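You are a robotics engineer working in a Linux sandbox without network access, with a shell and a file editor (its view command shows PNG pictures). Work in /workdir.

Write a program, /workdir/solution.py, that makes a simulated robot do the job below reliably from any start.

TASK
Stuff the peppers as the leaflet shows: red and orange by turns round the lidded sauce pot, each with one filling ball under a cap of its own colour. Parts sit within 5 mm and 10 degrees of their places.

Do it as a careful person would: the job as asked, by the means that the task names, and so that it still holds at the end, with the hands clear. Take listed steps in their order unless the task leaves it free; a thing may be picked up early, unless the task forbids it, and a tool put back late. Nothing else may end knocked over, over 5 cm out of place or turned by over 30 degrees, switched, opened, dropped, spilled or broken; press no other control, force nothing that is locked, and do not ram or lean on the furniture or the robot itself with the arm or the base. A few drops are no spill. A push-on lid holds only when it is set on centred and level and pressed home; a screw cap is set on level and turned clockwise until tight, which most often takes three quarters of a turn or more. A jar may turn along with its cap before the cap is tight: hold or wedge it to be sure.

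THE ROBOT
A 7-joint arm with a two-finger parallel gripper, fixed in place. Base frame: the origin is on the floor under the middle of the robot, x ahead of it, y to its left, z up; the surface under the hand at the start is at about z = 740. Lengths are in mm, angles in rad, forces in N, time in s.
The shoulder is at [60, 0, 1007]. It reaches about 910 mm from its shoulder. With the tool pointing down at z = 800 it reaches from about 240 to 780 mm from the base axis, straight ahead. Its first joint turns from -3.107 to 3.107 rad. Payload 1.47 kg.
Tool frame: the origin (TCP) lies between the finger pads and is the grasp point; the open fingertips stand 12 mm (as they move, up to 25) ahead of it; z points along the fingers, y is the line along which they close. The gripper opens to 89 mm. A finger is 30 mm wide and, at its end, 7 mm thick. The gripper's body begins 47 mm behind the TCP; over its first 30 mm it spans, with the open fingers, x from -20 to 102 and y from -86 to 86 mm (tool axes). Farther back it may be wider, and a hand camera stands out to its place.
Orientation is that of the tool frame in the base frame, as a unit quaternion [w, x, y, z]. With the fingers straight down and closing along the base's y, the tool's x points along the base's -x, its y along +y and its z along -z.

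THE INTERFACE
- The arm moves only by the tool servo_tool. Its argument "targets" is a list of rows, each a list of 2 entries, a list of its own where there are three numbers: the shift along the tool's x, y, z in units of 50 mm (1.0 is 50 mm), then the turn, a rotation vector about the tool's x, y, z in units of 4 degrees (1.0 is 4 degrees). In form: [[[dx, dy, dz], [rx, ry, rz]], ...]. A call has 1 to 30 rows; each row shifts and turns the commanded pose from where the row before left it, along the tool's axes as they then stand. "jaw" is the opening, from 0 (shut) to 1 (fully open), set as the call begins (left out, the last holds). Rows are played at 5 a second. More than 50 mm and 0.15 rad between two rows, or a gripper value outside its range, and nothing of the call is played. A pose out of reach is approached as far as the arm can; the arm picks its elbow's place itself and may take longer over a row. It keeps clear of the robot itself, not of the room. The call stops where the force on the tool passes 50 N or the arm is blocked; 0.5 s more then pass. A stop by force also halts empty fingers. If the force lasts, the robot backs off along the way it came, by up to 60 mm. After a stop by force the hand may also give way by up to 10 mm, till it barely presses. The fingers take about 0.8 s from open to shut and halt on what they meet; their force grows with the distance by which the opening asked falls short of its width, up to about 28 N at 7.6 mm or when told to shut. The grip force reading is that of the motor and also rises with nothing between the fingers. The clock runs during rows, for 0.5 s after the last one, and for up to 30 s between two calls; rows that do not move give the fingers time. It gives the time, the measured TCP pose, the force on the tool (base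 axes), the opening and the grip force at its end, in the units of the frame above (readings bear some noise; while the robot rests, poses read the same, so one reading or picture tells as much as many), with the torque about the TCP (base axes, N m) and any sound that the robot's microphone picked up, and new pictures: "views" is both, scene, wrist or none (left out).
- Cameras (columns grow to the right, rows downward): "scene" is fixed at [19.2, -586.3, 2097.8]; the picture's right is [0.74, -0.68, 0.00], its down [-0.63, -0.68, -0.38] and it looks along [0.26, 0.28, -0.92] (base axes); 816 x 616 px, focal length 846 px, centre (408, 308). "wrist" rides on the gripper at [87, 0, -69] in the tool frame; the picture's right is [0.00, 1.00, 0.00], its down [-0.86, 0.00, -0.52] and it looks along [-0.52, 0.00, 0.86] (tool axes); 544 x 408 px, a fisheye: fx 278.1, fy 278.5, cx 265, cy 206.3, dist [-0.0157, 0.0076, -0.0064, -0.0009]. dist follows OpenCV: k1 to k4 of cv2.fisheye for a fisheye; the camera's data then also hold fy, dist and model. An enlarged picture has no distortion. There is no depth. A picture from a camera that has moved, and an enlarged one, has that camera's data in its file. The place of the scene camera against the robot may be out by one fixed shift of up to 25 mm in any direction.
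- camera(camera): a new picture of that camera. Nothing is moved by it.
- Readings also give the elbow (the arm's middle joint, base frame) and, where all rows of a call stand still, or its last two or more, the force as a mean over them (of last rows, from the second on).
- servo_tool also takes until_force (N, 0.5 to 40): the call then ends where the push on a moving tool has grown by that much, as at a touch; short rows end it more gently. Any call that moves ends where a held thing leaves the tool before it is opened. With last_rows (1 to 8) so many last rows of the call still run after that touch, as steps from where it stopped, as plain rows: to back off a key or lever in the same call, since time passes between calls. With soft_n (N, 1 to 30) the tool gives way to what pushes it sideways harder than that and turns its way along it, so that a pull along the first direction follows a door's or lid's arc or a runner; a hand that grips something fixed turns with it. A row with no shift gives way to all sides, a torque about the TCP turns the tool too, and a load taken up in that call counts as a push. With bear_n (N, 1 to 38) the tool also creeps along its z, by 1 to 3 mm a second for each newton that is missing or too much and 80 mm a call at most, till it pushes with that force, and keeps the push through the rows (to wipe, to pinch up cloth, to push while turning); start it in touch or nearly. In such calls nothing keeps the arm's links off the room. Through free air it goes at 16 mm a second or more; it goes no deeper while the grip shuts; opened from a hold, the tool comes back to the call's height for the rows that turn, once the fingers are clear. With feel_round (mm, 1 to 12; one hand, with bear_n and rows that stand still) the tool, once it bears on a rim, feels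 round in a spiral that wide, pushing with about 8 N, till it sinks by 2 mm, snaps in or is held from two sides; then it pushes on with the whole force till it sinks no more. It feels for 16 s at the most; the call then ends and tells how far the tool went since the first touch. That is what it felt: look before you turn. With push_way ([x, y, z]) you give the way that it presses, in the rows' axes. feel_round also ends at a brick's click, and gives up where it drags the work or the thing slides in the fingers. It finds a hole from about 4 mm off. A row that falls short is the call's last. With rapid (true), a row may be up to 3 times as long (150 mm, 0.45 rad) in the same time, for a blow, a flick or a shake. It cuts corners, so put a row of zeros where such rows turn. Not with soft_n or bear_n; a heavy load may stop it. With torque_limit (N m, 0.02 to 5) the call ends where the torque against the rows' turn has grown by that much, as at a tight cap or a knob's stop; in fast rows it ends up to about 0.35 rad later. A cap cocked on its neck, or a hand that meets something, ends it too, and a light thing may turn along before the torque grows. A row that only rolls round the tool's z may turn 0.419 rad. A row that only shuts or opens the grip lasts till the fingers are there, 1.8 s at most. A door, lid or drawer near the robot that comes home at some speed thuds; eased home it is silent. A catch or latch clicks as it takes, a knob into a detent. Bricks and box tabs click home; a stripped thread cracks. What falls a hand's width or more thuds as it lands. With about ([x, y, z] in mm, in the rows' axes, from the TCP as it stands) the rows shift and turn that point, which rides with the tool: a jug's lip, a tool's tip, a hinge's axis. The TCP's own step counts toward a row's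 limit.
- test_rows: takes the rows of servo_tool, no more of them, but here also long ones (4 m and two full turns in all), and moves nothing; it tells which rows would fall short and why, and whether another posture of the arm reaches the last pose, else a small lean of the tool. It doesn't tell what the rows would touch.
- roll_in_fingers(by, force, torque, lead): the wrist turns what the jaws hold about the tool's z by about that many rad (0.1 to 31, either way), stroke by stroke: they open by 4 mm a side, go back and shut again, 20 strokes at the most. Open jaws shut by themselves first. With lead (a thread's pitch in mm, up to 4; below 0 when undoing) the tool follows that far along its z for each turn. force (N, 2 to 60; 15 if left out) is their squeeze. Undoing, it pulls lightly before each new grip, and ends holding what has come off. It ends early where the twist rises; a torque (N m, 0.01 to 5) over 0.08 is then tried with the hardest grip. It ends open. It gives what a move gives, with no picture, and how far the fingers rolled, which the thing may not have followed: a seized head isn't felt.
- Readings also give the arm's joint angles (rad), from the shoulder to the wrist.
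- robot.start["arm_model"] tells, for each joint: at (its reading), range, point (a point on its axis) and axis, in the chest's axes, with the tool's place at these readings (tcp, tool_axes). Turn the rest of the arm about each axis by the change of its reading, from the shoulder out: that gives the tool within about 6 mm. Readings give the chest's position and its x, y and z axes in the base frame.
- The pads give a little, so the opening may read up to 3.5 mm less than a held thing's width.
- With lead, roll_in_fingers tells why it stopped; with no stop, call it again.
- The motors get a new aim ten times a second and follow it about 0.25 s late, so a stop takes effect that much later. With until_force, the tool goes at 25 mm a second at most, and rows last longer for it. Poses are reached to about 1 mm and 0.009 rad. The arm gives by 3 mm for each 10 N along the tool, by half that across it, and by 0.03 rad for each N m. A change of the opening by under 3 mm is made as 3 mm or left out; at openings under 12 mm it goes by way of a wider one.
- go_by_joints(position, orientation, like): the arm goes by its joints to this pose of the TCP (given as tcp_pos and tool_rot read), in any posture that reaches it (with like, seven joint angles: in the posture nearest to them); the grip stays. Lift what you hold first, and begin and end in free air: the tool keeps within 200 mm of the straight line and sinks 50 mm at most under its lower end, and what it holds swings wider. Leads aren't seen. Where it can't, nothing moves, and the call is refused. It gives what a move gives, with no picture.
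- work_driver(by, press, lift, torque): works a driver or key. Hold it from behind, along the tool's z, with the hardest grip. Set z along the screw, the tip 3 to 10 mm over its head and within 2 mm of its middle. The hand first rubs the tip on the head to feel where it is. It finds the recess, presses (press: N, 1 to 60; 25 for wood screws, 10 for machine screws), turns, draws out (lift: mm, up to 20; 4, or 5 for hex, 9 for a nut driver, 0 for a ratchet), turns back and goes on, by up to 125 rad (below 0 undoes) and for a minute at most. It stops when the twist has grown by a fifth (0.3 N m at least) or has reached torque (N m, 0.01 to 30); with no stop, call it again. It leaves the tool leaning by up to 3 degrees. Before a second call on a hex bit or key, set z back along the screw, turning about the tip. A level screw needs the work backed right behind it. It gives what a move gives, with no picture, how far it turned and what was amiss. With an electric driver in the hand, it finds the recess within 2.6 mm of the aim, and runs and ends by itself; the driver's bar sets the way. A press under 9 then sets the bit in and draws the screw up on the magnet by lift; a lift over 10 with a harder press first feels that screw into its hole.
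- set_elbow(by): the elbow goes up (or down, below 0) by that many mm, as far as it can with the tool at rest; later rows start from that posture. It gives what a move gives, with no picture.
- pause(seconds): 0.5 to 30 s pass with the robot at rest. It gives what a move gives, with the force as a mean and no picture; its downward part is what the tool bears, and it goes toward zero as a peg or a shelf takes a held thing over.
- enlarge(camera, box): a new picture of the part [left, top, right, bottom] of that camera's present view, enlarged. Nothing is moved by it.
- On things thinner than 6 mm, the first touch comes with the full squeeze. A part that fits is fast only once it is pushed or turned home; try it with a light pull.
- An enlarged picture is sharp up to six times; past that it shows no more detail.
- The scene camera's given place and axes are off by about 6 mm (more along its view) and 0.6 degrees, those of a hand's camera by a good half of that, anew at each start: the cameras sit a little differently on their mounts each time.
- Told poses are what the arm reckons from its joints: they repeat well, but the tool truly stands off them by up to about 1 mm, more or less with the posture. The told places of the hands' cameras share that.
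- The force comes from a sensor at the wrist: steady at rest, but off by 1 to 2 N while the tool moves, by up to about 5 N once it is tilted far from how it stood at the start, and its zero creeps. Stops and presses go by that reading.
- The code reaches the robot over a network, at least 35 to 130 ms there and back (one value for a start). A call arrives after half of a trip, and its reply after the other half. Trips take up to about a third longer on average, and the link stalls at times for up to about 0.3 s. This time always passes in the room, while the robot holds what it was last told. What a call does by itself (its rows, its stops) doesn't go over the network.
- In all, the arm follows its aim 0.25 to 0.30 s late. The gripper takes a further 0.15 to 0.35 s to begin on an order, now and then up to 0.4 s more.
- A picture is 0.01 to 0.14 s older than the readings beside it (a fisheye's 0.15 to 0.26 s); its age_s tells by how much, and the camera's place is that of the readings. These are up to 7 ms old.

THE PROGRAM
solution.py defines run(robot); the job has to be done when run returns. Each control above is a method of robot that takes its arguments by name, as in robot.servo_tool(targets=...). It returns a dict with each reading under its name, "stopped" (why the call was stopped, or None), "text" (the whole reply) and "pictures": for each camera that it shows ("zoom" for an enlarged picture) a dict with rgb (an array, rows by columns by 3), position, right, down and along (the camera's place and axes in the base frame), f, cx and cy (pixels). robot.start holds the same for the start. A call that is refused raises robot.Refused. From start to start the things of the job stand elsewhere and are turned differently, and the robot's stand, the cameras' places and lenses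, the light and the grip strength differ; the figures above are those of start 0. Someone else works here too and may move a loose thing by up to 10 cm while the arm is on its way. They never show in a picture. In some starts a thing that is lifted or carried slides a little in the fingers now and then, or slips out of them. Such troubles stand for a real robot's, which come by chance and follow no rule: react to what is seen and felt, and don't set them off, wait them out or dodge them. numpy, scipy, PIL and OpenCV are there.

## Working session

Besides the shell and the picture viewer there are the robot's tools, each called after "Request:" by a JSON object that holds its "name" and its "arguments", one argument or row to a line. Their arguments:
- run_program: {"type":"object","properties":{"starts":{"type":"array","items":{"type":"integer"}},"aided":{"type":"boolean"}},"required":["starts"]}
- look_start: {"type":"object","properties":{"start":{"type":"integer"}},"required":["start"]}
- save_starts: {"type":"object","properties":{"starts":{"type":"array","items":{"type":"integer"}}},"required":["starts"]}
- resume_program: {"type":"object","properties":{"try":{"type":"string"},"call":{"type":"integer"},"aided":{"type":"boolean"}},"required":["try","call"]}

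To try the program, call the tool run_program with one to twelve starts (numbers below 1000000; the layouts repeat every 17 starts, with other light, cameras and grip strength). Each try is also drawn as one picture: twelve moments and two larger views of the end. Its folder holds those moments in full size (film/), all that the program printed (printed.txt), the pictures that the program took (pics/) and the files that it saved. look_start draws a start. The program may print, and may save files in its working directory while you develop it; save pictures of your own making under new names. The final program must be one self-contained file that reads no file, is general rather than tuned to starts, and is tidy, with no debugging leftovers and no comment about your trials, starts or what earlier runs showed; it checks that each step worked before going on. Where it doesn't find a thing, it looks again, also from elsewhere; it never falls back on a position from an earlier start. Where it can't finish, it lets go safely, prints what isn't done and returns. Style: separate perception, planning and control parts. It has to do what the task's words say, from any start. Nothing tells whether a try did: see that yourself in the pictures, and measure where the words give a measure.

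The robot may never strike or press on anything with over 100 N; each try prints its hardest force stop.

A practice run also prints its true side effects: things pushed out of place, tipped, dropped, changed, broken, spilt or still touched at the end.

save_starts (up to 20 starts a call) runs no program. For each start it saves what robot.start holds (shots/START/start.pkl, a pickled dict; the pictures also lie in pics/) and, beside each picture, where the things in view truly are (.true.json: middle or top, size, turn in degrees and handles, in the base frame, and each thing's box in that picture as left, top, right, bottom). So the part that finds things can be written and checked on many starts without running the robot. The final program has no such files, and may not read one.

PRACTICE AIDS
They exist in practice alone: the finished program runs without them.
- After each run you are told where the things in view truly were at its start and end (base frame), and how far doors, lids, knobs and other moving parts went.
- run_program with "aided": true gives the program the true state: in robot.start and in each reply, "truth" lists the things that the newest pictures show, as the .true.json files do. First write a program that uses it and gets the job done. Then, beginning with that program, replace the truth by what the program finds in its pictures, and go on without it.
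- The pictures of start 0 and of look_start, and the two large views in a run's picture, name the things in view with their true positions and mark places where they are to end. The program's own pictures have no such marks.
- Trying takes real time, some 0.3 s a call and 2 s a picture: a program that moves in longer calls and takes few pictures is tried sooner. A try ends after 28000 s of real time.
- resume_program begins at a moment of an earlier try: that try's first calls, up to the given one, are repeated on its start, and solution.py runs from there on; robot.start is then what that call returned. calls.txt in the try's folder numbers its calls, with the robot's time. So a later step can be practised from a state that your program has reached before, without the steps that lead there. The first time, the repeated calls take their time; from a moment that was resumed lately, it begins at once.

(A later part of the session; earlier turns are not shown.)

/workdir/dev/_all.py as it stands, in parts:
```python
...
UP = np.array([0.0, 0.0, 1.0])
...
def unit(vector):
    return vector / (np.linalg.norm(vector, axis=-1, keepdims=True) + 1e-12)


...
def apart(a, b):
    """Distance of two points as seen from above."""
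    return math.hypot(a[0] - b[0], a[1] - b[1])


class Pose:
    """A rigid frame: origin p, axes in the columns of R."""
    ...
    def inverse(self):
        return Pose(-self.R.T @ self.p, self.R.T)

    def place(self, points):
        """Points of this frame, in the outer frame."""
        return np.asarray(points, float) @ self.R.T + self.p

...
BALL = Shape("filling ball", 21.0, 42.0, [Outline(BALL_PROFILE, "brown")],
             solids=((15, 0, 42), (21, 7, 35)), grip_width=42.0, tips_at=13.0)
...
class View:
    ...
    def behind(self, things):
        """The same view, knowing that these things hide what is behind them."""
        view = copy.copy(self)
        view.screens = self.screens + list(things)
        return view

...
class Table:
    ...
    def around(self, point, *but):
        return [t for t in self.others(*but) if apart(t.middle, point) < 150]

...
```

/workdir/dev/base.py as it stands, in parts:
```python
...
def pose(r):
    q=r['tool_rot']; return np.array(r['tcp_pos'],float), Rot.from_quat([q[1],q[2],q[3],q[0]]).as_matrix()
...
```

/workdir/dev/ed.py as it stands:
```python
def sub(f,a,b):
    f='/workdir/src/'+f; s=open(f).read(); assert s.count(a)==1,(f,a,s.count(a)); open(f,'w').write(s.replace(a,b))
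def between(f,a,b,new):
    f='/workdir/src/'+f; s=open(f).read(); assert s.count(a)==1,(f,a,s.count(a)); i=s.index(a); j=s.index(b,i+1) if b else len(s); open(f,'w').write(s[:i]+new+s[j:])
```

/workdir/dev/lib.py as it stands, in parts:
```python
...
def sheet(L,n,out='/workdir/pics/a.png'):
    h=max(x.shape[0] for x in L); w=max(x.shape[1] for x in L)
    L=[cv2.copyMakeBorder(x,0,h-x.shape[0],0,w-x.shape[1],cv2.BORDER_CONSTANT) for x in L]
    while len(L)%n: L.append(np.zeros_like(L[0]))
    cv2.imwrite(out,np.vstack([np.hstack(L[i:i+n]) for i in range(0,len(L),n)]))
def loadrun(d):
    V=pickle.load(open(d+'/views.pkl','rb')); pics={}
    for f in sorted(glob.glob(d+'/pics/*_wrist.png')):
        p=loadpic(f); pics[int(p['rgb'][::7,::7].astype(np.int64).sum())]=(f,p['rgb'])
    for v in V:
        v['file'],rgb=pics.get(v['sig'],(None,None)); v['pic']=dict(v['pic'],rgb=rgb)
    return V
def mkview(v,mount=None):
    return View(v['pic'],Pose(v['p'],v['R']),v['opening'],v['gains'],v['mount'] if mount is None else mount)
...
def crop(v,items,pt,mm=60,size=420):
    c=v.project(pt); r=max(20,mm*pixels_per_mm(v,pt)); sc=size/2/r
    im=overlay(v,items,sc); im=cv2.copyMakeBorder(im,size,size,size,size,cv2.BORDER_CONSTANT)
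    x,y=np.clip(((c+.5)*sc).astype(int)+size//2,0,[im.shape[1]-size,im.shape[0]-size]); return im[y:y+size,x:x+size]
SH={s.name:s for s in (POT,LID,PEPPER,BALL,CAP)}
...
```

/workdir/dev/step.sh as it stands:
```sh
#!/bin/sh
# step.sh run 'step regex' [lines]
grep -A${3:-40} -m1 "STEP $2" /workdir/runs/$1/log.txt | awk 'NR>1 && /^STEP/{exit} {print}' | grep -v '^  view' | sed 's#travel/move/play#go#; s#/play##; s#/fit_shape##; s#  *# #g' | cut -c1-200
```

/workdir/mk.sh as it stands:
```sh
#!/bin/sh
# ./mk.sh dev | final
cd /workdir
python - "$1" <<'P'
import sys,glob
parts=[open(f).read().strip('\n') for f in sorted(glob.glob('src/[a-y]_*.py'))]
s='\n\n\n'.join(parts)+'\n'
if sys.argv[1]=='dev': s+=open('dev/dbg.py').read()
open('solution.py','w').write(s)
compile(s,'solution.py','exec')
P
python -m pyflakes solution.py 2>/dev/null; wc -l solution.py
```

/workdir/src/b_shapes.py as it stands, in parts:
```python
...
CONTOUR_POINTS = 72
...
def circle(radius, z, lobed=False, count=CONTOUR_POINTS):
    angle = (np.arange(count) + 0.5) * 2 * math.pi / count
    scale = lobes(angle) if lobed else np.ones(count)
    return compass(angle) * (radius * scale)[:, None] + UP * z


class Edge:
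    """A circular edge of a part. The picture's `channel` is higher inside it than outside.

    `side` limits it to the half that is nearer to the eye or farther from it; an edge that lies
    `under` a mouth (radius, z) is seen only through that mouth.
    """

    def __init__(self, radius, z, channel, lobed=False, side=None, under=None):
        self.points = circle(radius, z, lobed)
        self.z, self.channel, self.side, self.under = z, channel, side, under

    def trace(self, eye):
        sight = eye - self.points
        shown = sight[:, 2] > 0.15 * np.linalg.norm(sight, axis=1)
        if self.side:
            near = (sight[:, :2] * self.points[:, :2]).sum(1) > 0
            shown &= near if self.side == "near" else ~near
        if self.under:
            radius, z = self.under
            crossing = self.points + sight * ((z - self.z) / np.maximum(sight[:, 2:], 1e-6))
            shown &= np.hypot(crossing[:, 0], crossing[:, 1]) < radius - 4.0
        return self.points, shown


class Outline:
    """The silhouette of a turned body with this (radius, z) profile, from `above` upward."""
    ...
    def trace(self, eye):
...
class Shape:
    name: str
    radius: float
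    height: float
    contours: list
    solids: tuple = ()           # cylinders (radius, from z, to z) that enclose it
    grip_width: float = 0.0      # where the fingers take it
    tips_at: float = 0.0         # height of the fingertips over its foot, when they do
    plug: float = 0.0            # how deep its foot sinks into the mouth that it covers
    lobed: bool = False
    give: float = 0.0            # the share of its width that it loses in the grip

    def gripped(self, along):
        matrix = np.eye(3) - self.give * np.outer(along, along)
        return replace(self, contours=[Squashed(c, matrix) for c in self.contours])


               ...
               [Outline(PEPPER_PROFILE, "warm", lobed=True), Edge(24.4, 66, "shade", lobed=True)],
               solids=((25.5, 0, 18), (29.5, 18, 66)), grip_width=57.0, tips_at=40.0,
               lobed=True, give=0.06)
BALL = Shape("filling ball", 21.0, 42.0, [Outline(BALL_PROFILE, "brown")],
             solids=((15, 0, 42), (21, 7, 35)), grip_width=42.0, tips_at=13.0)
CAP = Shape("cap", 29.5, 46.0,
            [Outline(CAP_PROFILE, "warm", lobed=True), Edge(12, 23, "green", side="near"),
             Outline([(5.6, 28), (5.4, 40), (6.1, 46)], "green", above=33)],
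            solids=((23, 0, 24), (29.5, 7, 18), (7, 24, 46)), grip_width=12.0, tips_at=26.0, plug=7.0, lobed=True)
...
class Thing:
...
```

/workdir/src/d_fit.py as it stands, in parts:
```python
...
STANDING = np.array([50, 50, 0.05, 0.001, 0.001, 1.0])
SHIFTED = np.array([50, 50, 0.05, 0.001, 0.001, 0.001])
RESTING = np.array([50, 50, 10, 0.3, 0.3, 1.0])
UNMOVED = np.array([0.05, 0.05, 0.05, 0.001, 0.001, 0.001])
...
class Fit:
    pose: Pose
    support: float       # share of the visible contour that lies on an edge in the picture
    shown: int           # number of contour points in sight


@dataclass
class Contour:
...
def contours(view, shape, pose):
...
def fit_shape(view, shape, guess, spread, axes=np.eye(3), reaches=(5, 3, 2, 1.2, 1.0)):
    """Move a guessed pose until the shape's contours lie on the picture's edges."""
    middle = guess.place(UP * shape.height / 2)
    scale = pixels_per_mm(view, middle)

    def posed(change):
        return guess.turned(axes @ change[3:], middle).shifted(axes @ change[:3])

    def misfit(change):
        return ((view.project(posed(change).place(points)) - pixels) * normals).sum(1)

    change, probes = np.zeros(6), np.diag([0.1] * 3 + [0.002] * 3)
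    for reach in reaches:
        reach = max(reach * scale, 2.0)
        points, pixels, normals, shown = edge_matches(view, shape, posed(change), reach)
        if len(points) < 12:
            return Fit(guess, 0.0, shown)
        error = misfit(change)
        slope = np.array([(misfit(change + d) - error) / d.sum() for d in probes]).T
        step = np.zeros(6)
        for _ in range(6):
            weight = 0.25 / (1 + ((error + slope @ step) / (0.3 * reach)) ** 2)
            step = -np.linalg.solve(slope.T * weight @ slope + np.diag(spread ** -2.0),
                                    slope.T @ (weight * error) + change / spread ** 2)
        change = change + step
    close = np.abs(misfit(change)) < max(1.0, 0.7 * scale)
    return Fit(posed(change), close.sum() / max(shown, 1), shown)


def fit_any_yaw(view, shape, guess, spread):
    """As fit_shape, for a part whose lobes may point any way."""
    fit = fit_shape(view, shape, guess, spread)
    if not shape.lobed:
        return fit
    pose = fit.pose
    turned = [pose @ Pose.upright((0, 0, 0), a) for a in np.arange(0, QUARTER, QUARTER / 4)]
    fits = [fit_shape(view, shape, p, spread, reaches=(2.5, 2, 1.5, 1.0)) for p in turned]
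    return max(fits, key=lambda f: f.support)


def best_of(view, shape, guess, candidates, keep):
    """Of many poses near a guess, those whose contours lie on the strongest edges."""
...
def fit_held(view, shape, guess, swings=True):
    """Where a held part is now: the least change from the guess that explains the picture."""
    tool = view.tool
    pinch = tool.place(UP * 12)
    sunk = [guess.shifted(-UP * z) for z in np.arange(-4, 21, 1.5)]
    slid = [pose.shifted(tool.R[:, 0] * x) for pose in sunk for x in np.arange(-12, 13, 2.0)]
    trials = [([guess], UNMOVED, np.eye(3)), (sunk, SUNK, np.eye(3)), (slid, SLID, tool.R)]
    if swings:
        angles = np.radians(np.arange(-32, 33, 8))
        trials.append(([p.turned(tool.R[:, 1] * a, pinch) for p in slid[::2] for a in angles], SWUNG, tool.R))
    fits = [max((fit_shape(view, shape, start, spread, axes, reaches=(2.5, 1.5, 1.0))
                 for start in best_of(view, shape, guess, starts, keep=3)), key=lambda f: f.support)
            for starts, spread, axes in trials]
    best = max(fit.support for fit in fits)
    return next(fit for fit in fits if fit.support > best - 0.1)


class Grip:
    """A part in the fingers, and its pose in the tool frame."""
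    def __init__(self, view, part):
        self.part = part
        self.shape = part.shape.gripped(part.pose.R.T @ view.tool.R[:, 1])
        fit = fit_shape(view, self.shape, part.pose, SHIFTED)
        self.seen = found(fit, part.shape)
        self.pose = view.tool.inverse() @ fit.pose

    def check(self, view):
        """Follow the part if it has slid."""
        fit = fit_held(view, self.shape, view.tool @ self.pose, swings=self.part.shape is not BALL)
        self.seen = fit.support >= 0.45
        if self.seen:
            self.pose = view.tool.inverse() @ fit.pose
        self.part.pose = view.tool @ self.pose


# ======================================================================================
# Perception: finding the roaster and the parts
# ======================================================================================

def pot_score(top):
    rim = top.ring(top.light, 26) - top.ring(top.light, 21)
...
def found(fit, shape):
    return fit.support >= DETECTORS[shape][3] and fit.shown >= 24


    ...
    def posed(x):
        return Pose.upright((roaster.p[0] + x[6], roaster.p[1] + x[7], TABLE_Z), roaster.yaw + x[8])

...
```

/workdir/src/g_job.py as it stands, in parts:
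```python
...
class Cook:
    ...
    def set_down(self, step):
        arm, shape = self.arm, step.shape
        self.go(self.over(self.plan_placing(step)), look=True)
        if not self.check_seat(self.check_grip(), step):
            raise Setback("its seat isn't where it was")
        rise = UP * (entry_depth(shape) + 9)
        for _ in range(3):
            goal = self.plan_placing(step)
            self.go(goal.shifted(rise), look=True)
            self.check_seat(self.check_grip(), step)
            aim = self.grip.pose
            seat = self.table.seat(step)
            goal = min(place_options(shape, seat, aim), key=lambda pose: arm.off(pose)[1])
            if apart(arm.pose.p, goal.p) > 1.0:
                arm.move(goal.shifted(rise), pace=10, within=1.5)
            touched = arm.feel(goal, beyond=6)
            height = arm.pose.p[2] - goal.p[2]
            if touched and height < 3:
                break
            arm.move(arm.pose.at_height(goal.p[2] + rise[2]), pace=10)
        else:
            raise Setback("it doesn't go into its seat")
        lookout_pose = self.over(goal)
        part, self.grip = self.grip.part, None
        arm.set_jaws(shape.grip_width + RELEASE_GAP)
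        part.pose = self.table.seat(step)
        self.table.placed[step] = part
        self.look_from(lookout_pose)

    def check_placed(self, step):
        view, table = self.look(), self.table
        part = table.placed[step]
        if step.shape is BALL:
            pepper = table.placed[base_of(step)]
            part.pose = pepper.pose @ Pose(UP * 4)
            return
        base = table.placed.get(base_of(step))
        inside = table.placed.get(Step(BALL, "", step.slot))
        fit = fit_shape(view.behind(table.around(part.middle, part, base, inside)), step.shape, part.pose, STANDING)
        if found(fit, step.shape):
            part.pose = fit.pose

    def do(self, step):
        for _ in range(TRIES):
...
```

View /workdir/pics/a.png

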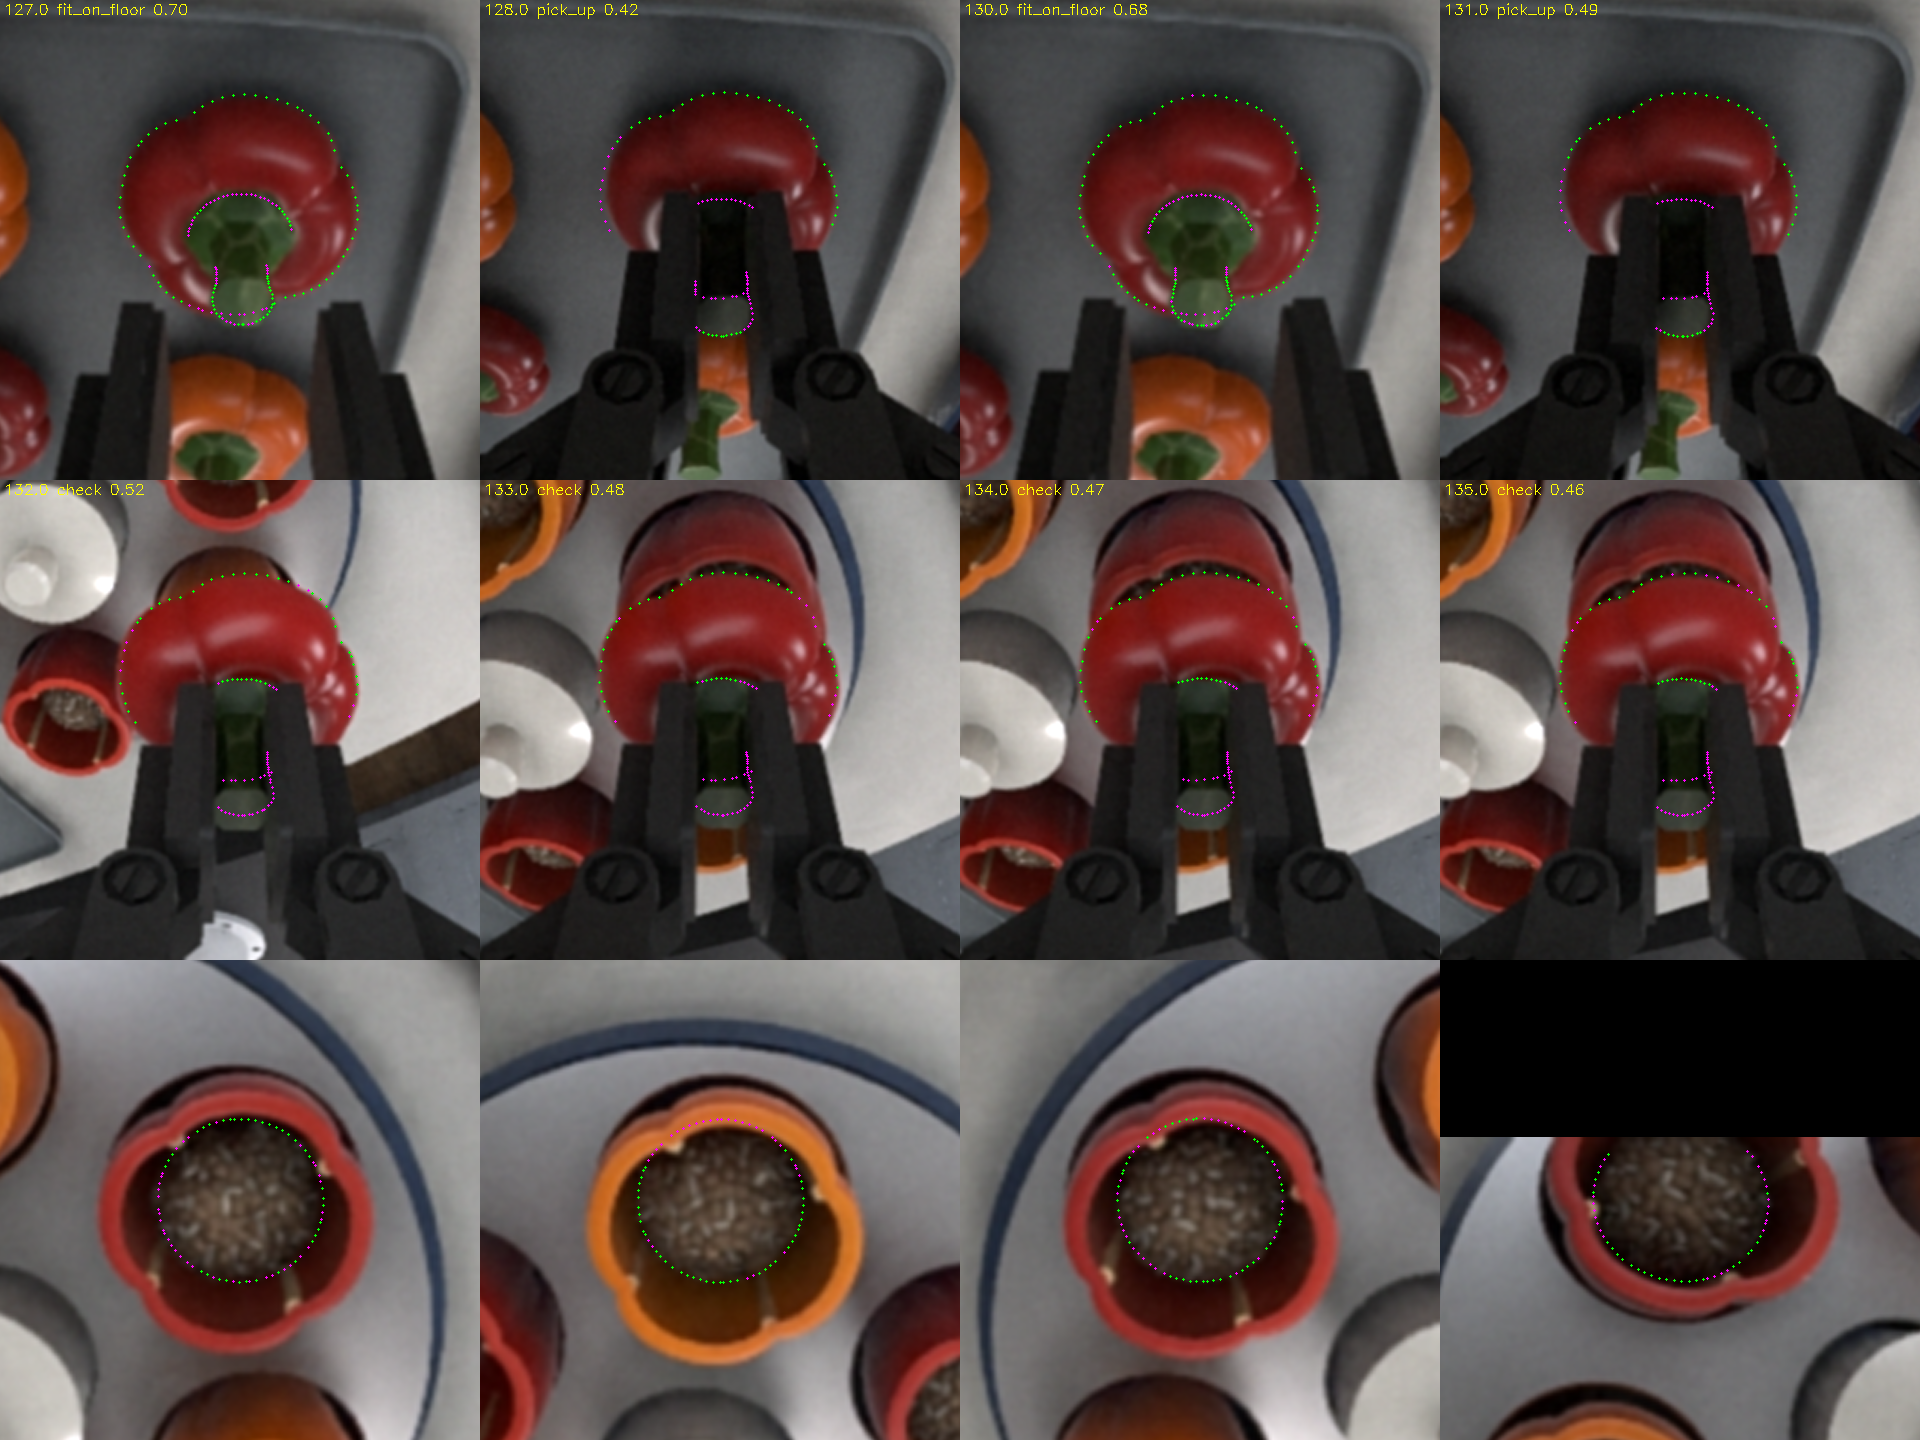

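```bash
cd /workdir; python - <<'E'
exec(open('/workdir/dev/ed.py').read())
between('b_shapes.py','    give: float','        return replace','''    roughness: float = 0.7       # how far its true contours may lie off the model's

    def squashed(self, along, share):
        matrix = np.eye(3) - share * np.outer(along, along)
''')
sub('b_shapes.py','tips_at=40.0,\n               lobed=True, give=0.06','tips_at=40.0, lobed=True')
sub('b_shapes.py','tips_at=13.0','tips_at=13.0, roughness=1.2')
sub('b_shapes.py','''Edge(12, 23, "green", side="near"),
             Outline([(5.6, 28), (5.4, 40), (6.1, 46)], "green", above=33)],''','''Edge(5.7, 46, "any", count=24)],''')
sub('b_shapes.py','''    `side` limits it to the half that is nearer to the eye or farther from it; an edge that lies
    `under` a mouth (radius, z) is seen only through that mouth.
''','''    An edge that lies `under` a mouth (radius, z) is seen only through that mouth.
''')
sub('b_shapes.py','''lobed=False, side=None, under=None):
        self.points = circle(radius, z, lobed)
        self.z, self.channel, self.side, self.under = z, channel, side, under''','''lobed=False, under=None, count=CONTOUR_POINTS):
        self.points = circle(radius, z, lobed, count)
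        self.z, self.channel, self.under = z, channel, under''')
between('b_shapes.py','        if self.side:','        if self.under','')
sub('d_fit.py','max(1.0, 0.7 * scale)','max(1.0, shape.roughness * scale)')
between('d_fit.py','        self.shape = part.shape.gripped','        self.seen = found','''        closing = part.pose.R.T @ view.tool.R[:, 1]
        shapes = [part.shape.squashed(closing, share) for share in np.arange(0, 0.125, 0.015)]
        fits = [fit_shape(view, shape, part.pose, SHIFTED, reaches=(4, 2, 1.2, 1.0)) for shape in shapes]
        fit, self.shape = max(zip(fits, shapes), key=lambda pair: pair[0].merit)
''')
sub('d_fit.py','''    shown: int           # number of contour points in sight
''','''    shown: int           # number of contour points in sight
    merit: float = 0.0   # like support, but the higher the more exactly they lie on it
''')
sub('d_fit.py','''    close = np.abs(misfit(change)) < max(1.0, shape.roughness * scale)
    return Fit(posed(change), close.sum() / max(shown, 1), shown)''','''    off = np.abs(misfit(change)) / max(1.0, shape.roughness * scale)
    return Fit(posed(change), (off < 1).sum() / shown, shown, np.exp(-off ** 2).sum() / shown)''')
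sub('d_fit.py','    return max(fits, key=lambda f: f.support)\n\n\ndef best_of','    return max(fits, key=lambda f: f.merit)\n\n\ndef best_of')
sub('d_fit.py','keep=3)), key=lambda f: f.support)','keep=3)), key=lambda f: f.merit)')
sub('d_fit.py','''    best = max(fit.support for fit in fits)
    return next(fit for fit in fits if fit.support > best - 0.1)''','''    best = max(fit.merit for fit in fits)
    return next(fit for fit in fits if fit.merit > best - 0.1)''')
E
cat > /tmp/t10.py <<'E'
exec(open('/workdir/dev/lib.py').read())
V=loadrun(sys.argv[1]); ims=[]; g=None
key={'pepper':'hollow','cap':'cap','filling ball':'ball','sauce pot':'zzz','lid':'lid'}
def err(k,n,P):
    T=[t for t in V[k]['truth'] or [] if key[n] in t['name'] and apart(t['centre'],P.p)<15]
    return (P.place(UP*SH[n].height/2)-T[0]['centre']).round(1).tolist() if T else ''
out=''
for k,vv in enumerate(V):
    for j,(n,p,R,sup,by,scr) in enumerate(vv['fits']):
        if by=='fit_on_floor' and p[2]>742:
            f=fit_shape(mkview(vv),SH[n],Pose(p,R),STANDING); P=f.pose; print(out); out=f'{k} {n[:4]} {f.support:.2f} {err(k,n,P)}'
            if n=='cap': ims.append(crop(mkview(vv),[(CAP,P)],P.place(UP*23),50,400))
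        if by=='pick_up' and j==0:
            v=mkview(vv); g=Grip(v,Thing(SH[n],'',P)); f=fit_shape(v,g.shape,v.tool@g.pose,UNMOVED); out+=f' | sq {3-np.trace(g.shape.contours[0].matrix):.3f} {f.support:.2f} {g.pose.p.round(1).tolist()}'; g0=g.pose
            if n=='cap': ims.append(crop(v,[(g.shape,f.pose)],f.pose.place(UP*23),50,400))
        if by=='check':
            v=mkview(vv); f=fit_held(v,g.shape,v.tool@g0,n!='filling ball'); d=(v.tool.inverse()@f.pose).p-g0.p; out+=f' | {f.support:.2f}'+(f' MOVED {d.round(1)}' if np.abs(d).max()>.5 else '')
            if n=='cap' and len(ims)<8: ims.append(crop(v,[(g.shape,f.pose)],f.pose.place(UP*23),50,400))
print(out); sheet(ims,4)
E
python /tmp/t10.py runs/011_start0
```

```text
11 sauc 0.74  | sq 0.000 0.95 [1.2, -1.5, 58.4] | 0.98 | 0.97
18 lid 0.73  | sq 0.015 0.85 [-1.9, -1.3, 43.0] | 0.80 | 0.79 MOVED [-0.1  0.   1.1]
25 pepp 0.78 [1.2, 0.6, -0.0] | sq 0.090 0.75 [1.4, 0.5, 62.2] | 0.74 MOVED [-0.1 -0.8  0. ] | 0.65 MOVED [-0.9 -0.7  0.3]
32 pepp 0.74  | sq 0.090 0.78 [0.5, 1.0, 61.2] | 0.58 MOVED [-0.  -0.   0.8] | 0.52 MOVED [-0.  -0.   0.6]
39 pepp 0.70 [2.1, 0.2, -0.0] | sq 0.075 0.75 [0.4, 0.7, 62.4] | 0.67 | 0.64
46 pepp 0.72 [2.6, -0.1, -0.0] | sq 0.060 0.73 [0.2, -0.8, 62.3] | 0.73 | 0.71
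69 pepp 0.78 [2.2, 1.3, -0.0] | sq 0.075 0.86 [0.2, 0.8, 61.9] | 0.74 MOVED [-0.7 -0.6  0.8] | 0.74 MOVED [-0.4 -0.5  0.5]
76 pepp 0.71 [2.8, -0.1, -0.0] | sq 0.105 0.72 [0.3, -0.1, 61.7] | 0.69 | 0.70
83 fill 0.99 [0.5, -0.8, 0.0] | sq 0.000 0.66 [0.1, -1.2, 36.8] | 0.64 | 0.66 MOVED [ 3.4 -0.1 -3. ]
90 fill 0.90 [0.9, -0.7, 0.0] | sq 0.000 0.72 [0.5, -1.0, 36.7] | 0.66 | 0.64 MOVED [ 3.   0.  -1.9]
97 fill 0.89 [1.5, -1.1, 0.0] | sq 0.030 0.72 [0.5, -0.7, 36.9] | 0.72 | 0.68 MOVED [ 2.7 -0.  -2.5]
104 fill 0.99 [0.7, -0.9, 0.0]
106 fill 0.90 [0.4, -0.5, 0.0] | sq 0.030 0.75 [1.1, -1.3, 35.9] | 0.77 | 0.68 MOVED [0. 0. 1.]
113 fill 0.86  | sq 0.000 0.70 [0.0, -1.3, 35.5] | 0.87 | 0.78
120 fill 0.81 [0.2, -0.1, 0.0] | sq 0.075 0.68 [1.3, -1.0, 36.1] | 0.79 | 0.81 MOVED [ 3.   0.2 -2.7]
127 cap 0.77 [2.4, -0.4, 0.0] | sq 0.030 0.82 [-0.8, -0.2, 51.4]
130 cap 0.73 [2.4, -0.4, 0.0] | sq 0.030 0.79 [0.6, -0.5, 51.6] | 0.57 MOVED [-1.8 -0.2  1.8] | 0.68 | 0.60 | 0.63 MOVED [-0.  -0.  -0.9] | 0.64 MOVED [-1.1 -0.2  1.1] | 0.61 MOVED [-0.   0.  -1.2] | 0.66 MOVED [-0.  -0.  -0.7] | 0.62 MOVED [-0.  -0.  -1.3] | 0.69 MOVED [-0.9 -0.2  0.7] | 0.70 MOVED [-1.4 -0.2  1.2] | 0.64 MOVED [-1.2 -0.3  1.3] | 0.55 MOVED [-0.  -0.  -1.2] | 0.67 MOVED [-1.5 -0.3  1.5] | 0.69 MOVED [-1.6 -0.3  1.6] | 0.74 MOVED [-1.7 -0.1  1.6] | 0.74 MOVED [-1.5 -0.1  1.2]
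```

View /workdir/pics/a.png

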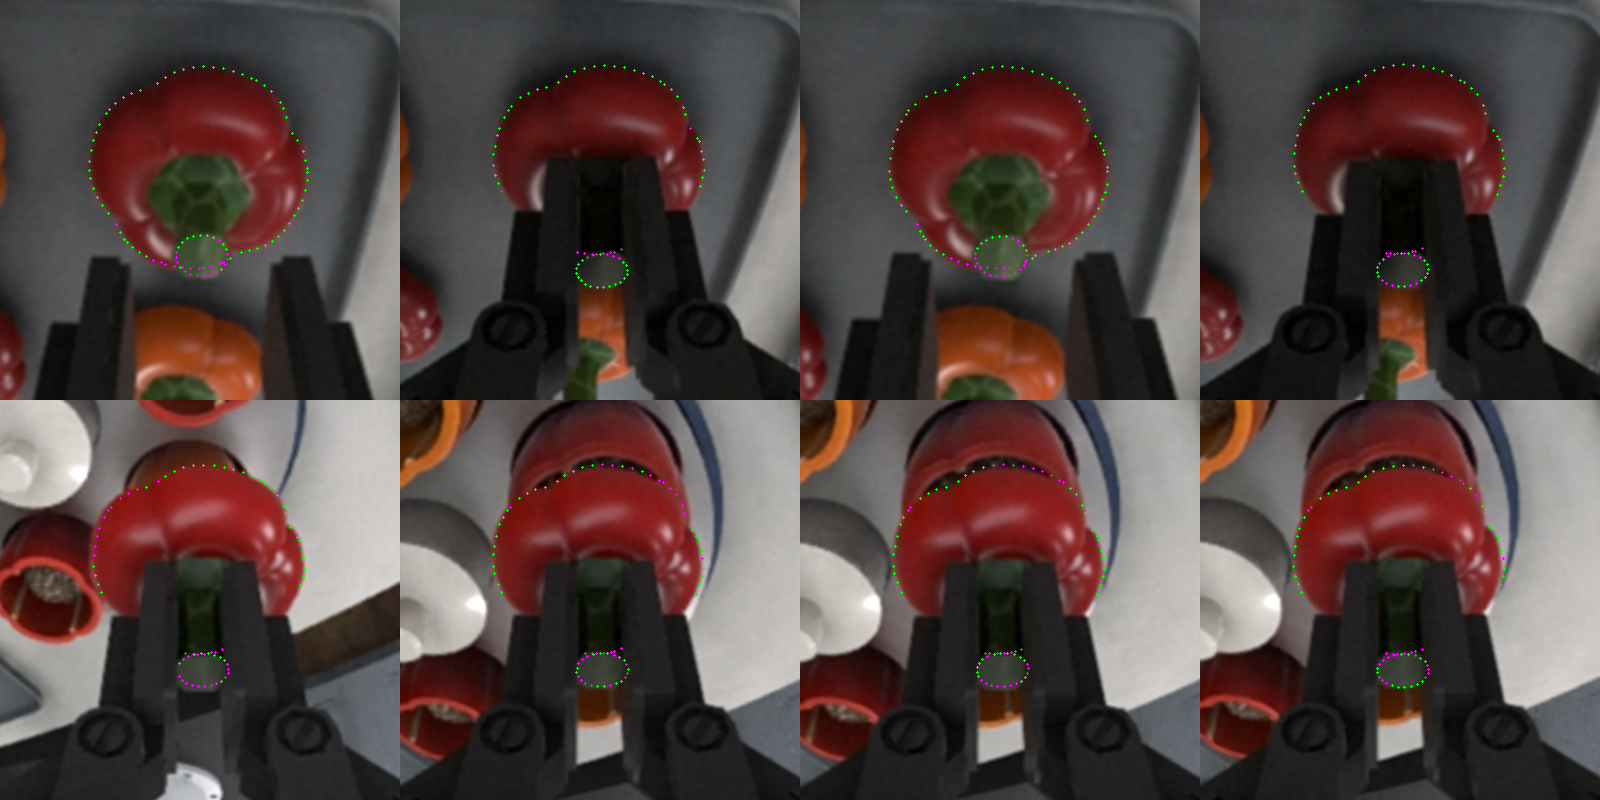

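```bash
cd /workdir; python - <<'E'
exec(open('/workdir/dev/ed.py').read())
between('d_fit.py','    def check(self, view):','# =====','''    def check(self, view):
        """Follow the part if it has slid. Depth is seen poorly, so a change in it counts for little."""
        before = view.tool @ self.pose
        fit = fit_held(view, self.shape, before, swings=self.part.shape is not BALL)
        self.seen = fit.support >= 0.4
        middle = UP * self.shape.height / 2
        shift, sight = fit.pose.place(middle) - before.place(middle), unit(before.place(middle) - view.camera.p)
        plain = np.linalg.norm(shift - 0.8 * (shift @ sight) * sight)
        if self.seen and (plain > 1.3 or (before.inverse() @ fit.pose).tilt > 0.05):
            self.pose = view.tool.inverse() @ fit.pose
        self.part.pose = view.tool @ self.pose


''')
sub('g_job.py','beyond=6)','beyond=10)')
sub('g_job.py','part.pose = pepper.pose @ Pose(UP * 4)','part.pose = pepper.pose @ Pose(UP * 11)')
sub('g_job.py','''        if found(fit, step.shape):
            part.pose = fit.pose

    def do''','''        fit_shape(view.behind(table.around(part.middle, part, base, inside)), step.shape, part.pose, RESTING)
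        if found(fit, step.shape):
            part.pose = fit.pose

    def do''')
E
./mk.sh dev
```

```text
1440 solution.py
```

Request:
{"name": "run_program", "arguments": {
  "starts": [0,14],
  "aided": true
}}

```text
start 0: the program ran to its end; ended at 655 s after 216 calls; force stops 0; side effects: none; picture: runs/012_start0/film.png
truly, at the start (base frame, mm): pepper roaster middle [440.0, -166.0, 758.0], turned -90.0 degrees; red hollow pepper middle [275.0, 213.0, 777.0], turned -86.0 degrees; red pepper cap middle [440.0, 141.0, 767.0], turned -86.0 degrees; filling ball middle [315.0, -407.0, 765.0], turned -86.0 degrees; orange hollow pepper middle [281.0, 131.0, 777.0], turned -49.0 degrees; orange pepper cap middle [435.0, 223.0, 767.0], turned -33.0 degrees; filling ball middle [321.0, -485.0, 765.0], turned -25.0 degrees; red hollow pepper middle [286.0, 49.0, 777.0], turned -12.0 degrees; red pepper cap middle [515.0, 228.0, 767.0], turned 20.0 degrees; filling ball middle [326.0, -563.0, 765.0], turned 36.0 degrees; orange hollow pepper middle [360.0, 136.0, 777.0], turned 25.0 degrees; orange pepper cap middle [445.0, 59.0, 767.0], turned 73.0 degrees; filling ball middle [390.0, -402.0, 765.0], turned 97.0 degrees; red hollow pepper middle [355.0, 218.0, 777.0], turned 62.0 degrees; red pepper cap middle [525.0, 64.0, 767.0], turned 126.0 degrees; filling ball middle [395.0, -479.0, 765.0], turned 158.0 degrees
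truly, at the end (base frame, mm): pepper roaster middle [440.0, -166.0, 758.0], turned -90.0 degrees; red hollow pepper middle [369.0, -123.0, 778.0], turned -179.0 degrees; red pepper cap middle [512.0, -127.0, 827.0], turned -91.0 degrees; orange hollow pepper middle [368.0, -207.0, 778.0], turned -90.0 degrees; orange pepper cap middle [367.0, -205.0, 827.0], turned -90.0 degrees; red hollow pepper middle [439.0, -246.0, 778.0], turned -91.0 degrees; red pepper cap middle [368.0, -125.0, 827.0], turned 1.0 degrees; orange hollow pepper middle [440.0, -82.0, 778.0], turned 2.0 degrees; orange pepper cap middle [511.0, -204.0, 827.0], turned 0.0 degrees; red hollow pepper middle [512.0, -127.0, 778.0], turned 91.0 degrees; red pepper cap middle [438.0, -245.0, 827.0], turned 90.0 degrees; orange hollow pepper middle [511.0, -206.0, 778.0], turned 0.0 degrees; orange pepper cap middle [441.0, -82.0, 827.0], turned -180.0 degrees; sauce pot middle [441.0, -166.0, 773.0], turned -66.0 degrees; sauce pot lid middle [441.0, -167.0, 812.0], turned -65.0 degrees; pepper leaflet middle [702.0, -154.0, 873.0], turned -89.0 degrees
Done: the pot is lidded and the six peppers are stuffed and capped.
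real 397 cpu 73 views 167

start 14: the program ran to its end; ended at 596 s after 210 calls; force stops 0; side effects: filling is still touched; picture: runs/012_start14/film.png
truly, at the start (base frame, mm): pepper roaster middle [522.0, 353.0, 758.0], turned -42.0 degrees; red hollow pepper middle [136.0, 519.0, 777.0], turned -39.0 degrees; red pepper cap middle [300.0, 593.0, 767.0], turned -39.0 degrees; filling ball middle [612.0, 91.0, 765.0], turned -38.0 degrees; orange hollow pepper middle [200.0, 468.0, 777.0], turned -2.0 degrees; orange pepper cap middle [236.0, 644.0, 767.0], turned 14.0 degrees; filling ball middle [674.0, 44.0, 765.0], turned 23.0 degrees; red hollow pepper middle [263.0, 417.0, 777.0], turned 35.0 degrees; red pepper cap middle [286.0, 706.0, 767.0], turned 67.0 degrees; filling ball middle [736.0, -4.0, 765.0], turned 84.0 degrees; orange hollow pepper middle [250.0, 530.0, 777.0], turned 72.0 degrees; orange pepper cap middle [364.0, 541.0, 767.0], turned 120.0 degrees; filling ball middle [658.0, 151.0, 765.0], turned 145.0 degrees; red hollow pepper middle [186.0, 582.0, 777.0], turned 109.0 degrees; red pepper cap middle [414.0, 604.0, 767.0], turned 173.0 degrees; filling ball middle [720.0, 103.0, 765.0], turned -154.0 degrees
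truly, at the end (base frame, mm): pepper roaster middle [522.0, 353.0, 758.0], turned -42.0 degrees; red hollow pepper middle [441.0, 327.0, 778.0], turned -130.0 degrees; red pepper cap middle [300.0, 593.0, 767.0], turned -39.0 degrees; filling ball middle [600.0, 378.0, 777.0], turned -15.0 degrees; orange hollow pepper middle [504.0, 272.0, 778.0], turned -47.0 degrees; orange pepper cap middle [236.0, 644.0, 767.0], turned 14.0 degrees; filling ball middle [463.0, 408.0, 777.0], turned 68.0 degrees; red hollow pepper middle [582.0, 298.0, 778.0], turned -42.0 degrees; red pepper cap middle [286.0, 706.0, 767.0], turned 67.0 degrees; filling ball middle [736.0, -4.0, 765.0], turned 84.0 degrees; orange hollow pepper middle [461.0, 407.0, 778.0], turned 49.0 degrees; orange pepper cap middle [364.0, 541.0, 767.0], turned 120.0 degrees; filling ball middle [581.0, 297.0, 777.0], turned 165.0 degrees; red hollow pepper middle [537.0, 432.0, 778.0], turned 138.0 degrees; red pepper cap middle [414.0, 604.0, 767.0], turned 173.0 degrees; filling ball middle [537.0, 434.0, 777.0], turned -108.0 degrees
filling ball in place 1: it isn't where it was a moment ago; trying again
filling ball in place 1: it isn't seen between the fingers; trying again
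filling ball in place 3: it doesn't go into its seat; trying again
filling ball in place 5: it doesn't go into its seat; trying again
filling ball in place 5: it doesn't go into its seat; trying again
filling ball in place 5: it doesn't go into its seat; trying again
filling ball in place 5: it doesn't go into its seat; trying again
filling ball in place 5: it doesn't go into its seat; trying again
Stopped: it failed too often. Not done: filling ball in place 5; filling ball in place 6; red cap in place 1; orange cap in place 2; red cap in place 3; orange cap in place 4; red cap in place 5; orange cap in place 6.
real 341 cpu 44 views 128
```

View /workdir/runs/012_start0/film.png

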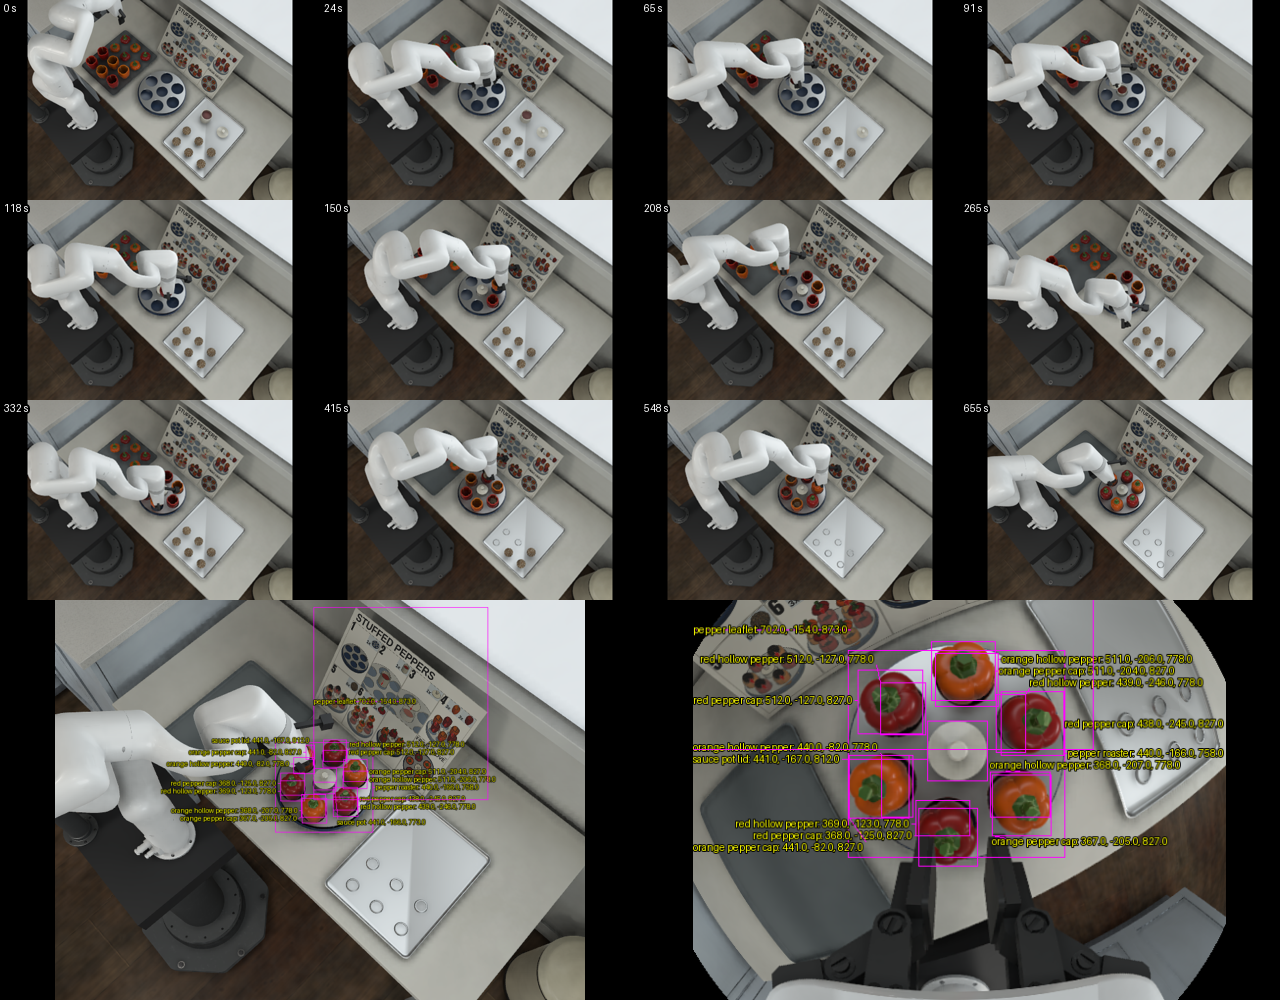

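```bash
cd /workdir; dev/step.sh 012_start14 'filling ball in place 1' 22; dev/step.sh 012_start14 'filling ball in place 5' 32; grep -h check_placed/fit runs/012_start0/log.txt | sed 's#  *# #g; s#check_placed/fit_shape##; s#tool \[[^]]*\]##' | awk 'NR%2==1' | cut -c1-150
```

```text
STEP filling ball in place 1
 t=274 go [603.2 135.9 913.1] tilt 20 j7 0.0 open 56.0 g 0.1 F [0.5, -0.8, -0.5] 
 t=278 go [657. 150.8 829.9] tilt 0 j7 0.1 open 56.0 g 0.1 F [-0.1, -0.1, -0.2] 
 fit_on_floor filling ball [657.2 150. 744. ] yaw -23 tilt 0.0 sup 0.43/72 tool [-0.3 0.8 85.9] | err [-0.8 -1. 0. ] yaw 12 tilt 0
 fit_on_floor filling ball [655.2 148.1 740. ] yaw -16 tilt 0.0 sup 0.46/72 tool [-2.8 2.2 89.9] | err [-2.8 -2.9 -4. ] yaw 19 tilt 0
!! Setback it isn't where it was a moment ago
 t=279 do/set_jaws [657.1 150.8 830.2] tilt 0 j7 0.1 open 56.0 g 0.0 F [-0.1, -0.1, -0.2] 
 t=282 go [602.2 137. 914.5] tilt 20 j7 0.0 open 56.0 g 0.0 F [0.2, -1.3, -0.5] 
 t=285 go [658.4 150.3 828.3] tilt 0 j7 0.1 open 56.0 g 0.0 F [-0.1, -0.6, -0.6] 
 fit_on_floor filling ball [657.9 150.2 744. ] yaw 4 tilt 0.0 sup 0.97/72 tool [-0.4 -0.1 84.3] | err [-0.1 -0.8 0. ] yaw 39 tilt 0
 fit_on_floor filling ball [655.5 148.1 740. ] yaw -18 tilt 0.0 sup 0.51/72 tool [-3.2 1.3 88.3] | err [-2.5 -2.9 -4. ] yaw 17 tilt 0
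 t=288 pick_up/feel [658.4 151.1 781.1] tilt 0 j7 0.1 open 56.0 g 0.0 F [-0.2, -0.3, -0.1] 
 t=290 pick_up/set_jaws [658.4 151.1 780.9] tilt 0 j7 0.1 open 40.0 g 26.2 F [-0.2, -0.3, -0.2] 
 pick_up filling ball [658.3 151.4 744. ] yaw 4 tilt 0.0 sup 0.43/72 tool [ 0. -0.3 36.9] | err [0.3 0.4 1. ] yaw 39 tilt 0
 pick_up filling ball [658.4 151.3 744. ] yaw 4 tilt 0.0 sup 0.44/72 tool [ 0.1 -0.2 36.9] | err [0.4 0.3 1. ] yaw 39 tilt 0
 pick_up filling ball [658.6 151.3 744. ] yaw 4 tilt 0.0 sup 0.44/72 tool [ 0.3 -0.1 36.9] | err [0.6 0.3 1. ] yaw 39 tilt 0
 pick_up filling ball [658.7 151.1 744. ] yaw 4 tilt 0.0 sup 0.50/72 tool [ 0.4 0. 36.9] | err [0.7 0.1 1. ] yaw 39 tilt 0
 pick_up filling ball [658.8 151.2 744. ] yaw 4 tilt 0.0 sup 0.51/72 tool [ 0.5 0. 36.9] | err [0.8 0.2 1. ] yaw 39 tilt 0
STEP filling ball in place 5
 t=448 go [725. 51. 915.] tilt 20 j7 0.0 open 56.0 g 0.0 F [0.0, -1.4, -0.7] 
 t=450 go [778. 54.8 831.3] tilt 8 j7 0.0 open 56.0 g 0.1 F [0.2, -0.6, -0.3] 
 fit_on_floor filling ball [781.2 53.9 744. ] yaw -8 tilt 0.0 sup 0.75/72 tool [-9.8 0.8 86.8] 
 fit_on_floor filling ball [780.4 54.4 740. ] yaw -10 tilt 0.0 sup 0.50/72 tool [-11.1 0.2 90.7] 
 t=454 pick_up/feel [777.7 53.2 782. ] tilt 8 j7 0.0 open 56.0 g 0.1 F [0.5, -0.8, -0.4] 
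 t=456 pick_up/set_jaws [777.7 53.1 781.5] tilt 8 j7 -0.0 open 40.0 g 26.1 F [0.4, -0.7, -0.3] 
 pick_up filling ball [781.8 53.9 744. ] yaw -8 tilt 0.0 sup 0.64/72 tool [-1.2 -0.3 37.7] 
 pick_up filling ball [781.8 53.9 744. ] yaw -8 tilt 0.0 sup 0.67/72 tool [-1.2 -0.3 37.7] 
 pick_up filling ball [781.8 53.9 744. ] yaw -8 tilt 0.0 sup 0.67/72 tool [-1.2 -0.3 37.7] 
 pick_up filling ball [781.8 54.1 744. ] yaw -8 tilt 0.0 sup 0.65/72 tool [-1.2 -0.5 37.7] 
 pick_up filling ball [781.8 54.2 744. ] yaw -8 tilt 0.0 sup 0.64/72 tool [-1.1 -0.6 37.7] 
 pick_up filling ball [781.7 54.8 744. ] yaw -8 tilt 0.0 sup 0.62/72 tool [-1.2 -1.2 37.7] 
 pick_up filling ball [781.8 54.8 744. ] yaw -8 tilt 0.0 sup 0.60/72 tool [-1.1 -1.2 37.7] 
 pick_up filling ball [781.8 54.8 744. ] yaw -8 tilt 0.0 sup 0.58/72 tool [-1.1 -1.2 37.7] 
 pick_up filling ball [781.9 54.6 744. ] yaw -8 tilt 0.0 sup 0.54/72 tool [-1. -1. 37.7] 
 t=462 go [414.5 297.1 919.4] tilt 7 j7 -0.2 open 40.0 g 25.7 F [0.0, -0.7, -0.7] 
 check/fit_held filling ball [416.7 300.2 881.9] yaw 35 tilt 0.6 sup 0.65/72 tool [-1.2 -0.3 37.7] 
 check_seat pepper [441.1 327.4 745. ] yaw -40 tilt 0.0 sup 0.85/144 tool [ 17.2 -0.5 178.1] | err [ 0.1 -0.6 0. ] yaw -0 tilt 0
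 t=464 go [439. 324.4 857. ] tilt 8 j7 -0.1 open 40.0 g 25.6 F [-0.1, -1.1, -0.9] 
 check/fit_held filling ball [447.5 334.4 807.2] yaw 35 tilt 0.2 sup 0.72/72 tool [ 5.9 -0.2 51.2] 
 check_seat pepper [441.4 327.5 745. ] yaw -40 tilt 0.0 sup 0.82/45 tool [-12.1 0.5 111.4] | err [ 0.4 -0.5 0. ] yaw -0 tilt 0
 t=466 set_down/move [432.8 318.1 870.3] tilt 8 j7 -0.1 open 40.0 g 26.0 F [0.3, -0.9, -0.8] 
 t=469 set_down/feel [433.6 317.4 838.9] tilt 8 j7 -0.1 open 40.0 g 25.8 F [0.2, -0.9, -0.6] 
 t=471 set_down/move [432.7 317.3 869.5] tilt 8 j7 -0.1 open 40.0 g 26.5 F [0.1, -1.0, -0.7] 
 t=474 go [433.4 317.6 869.6] tilt 8 j7 -0.1 open 40.0 g 25.9 F [0.1, -0.9, -0.8] 
 check/fit_held filling ball [433.2 317.7 820.6] yaw 35 tilt 0.4 sup 0.67/72 tool [-6.6 -0.2 48.5] 
  sauce pot [ 441.3 -165.9 745. ] yaw -100 tilt 0.0 sup 1.00/91  
  lid [ 441.2 -167.2 794. ] yaw -108 tilt 0.0 sup 0.90/139  
  pepper [ 439.3 -246.4 745. ] yaw -91 tilt 0.0 sup 0.88/144  | err [ 0.3 -0.4 -0. ] yaw 0 tilt 0
  pepper [ 511.9 -206.8 745. ] yaw -91 tilt 0.0 sup 0.79/144  
  pepper [ 512.8 -128.7 744.9] yaw -90 tilt 0.0 sup 0.87/144  | err [ 0.8 -0.7 -0.1] yaw -1 tilt 0
  pepper [440.6 -81.9 745. ] yaw -89 tilt 0.0 sup 0.79/144  | err [ 0.6 0.1 -0. ] yaw -1 tilt 0
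  pepper [ 369.9 -123.1 745. ] yaw -90 tilt 0.0 sup 0.87/144  | err [-0.1 -0.1 0. ] yaw -1 tilt 0
  pepper [ 368.3 -206.9 745. ] yaw -90 tilt 0.0 sup 0.85/144  | err [0.3 0.1 0. ] yaw 0 tilt 0
  cap [ 438.7 -245. 804. ] yaw -88 tilt 0.0 sup 0.59/96  | err [ 0.7 0. -0. ] yaw 2 tilt 0
  cap [ 511.6 -204.2 804. ] yaw -89 tilt 0.0 sup 0.71/96  | err [ 0.6 -0.2 -0. ] yaw 1 tilt 0
  cap [ 512.2 -129.2 803.9] yaw -91 tilt 0.0 sup 0.75/96  | err [ 0.2 -2.2 -0.1] yaw 0 tilt 0
  cap [442.4 -82.1 804. ] yaw -92 tilt 0.0 sup 0.64/96  
  cap [ 368.7 -125.6 804. ] yaw -90 tilt 0.0 sup 0.65/96  | err [ 0.7 -0.6 0. ] yaw -1 tilt 0
  cap [ 368.3 -205. 804. ] yaw -89 tilt 0.0 sup 0.62/96  | err [1.3 0. 0. ] yaw 1 tilt 0
```

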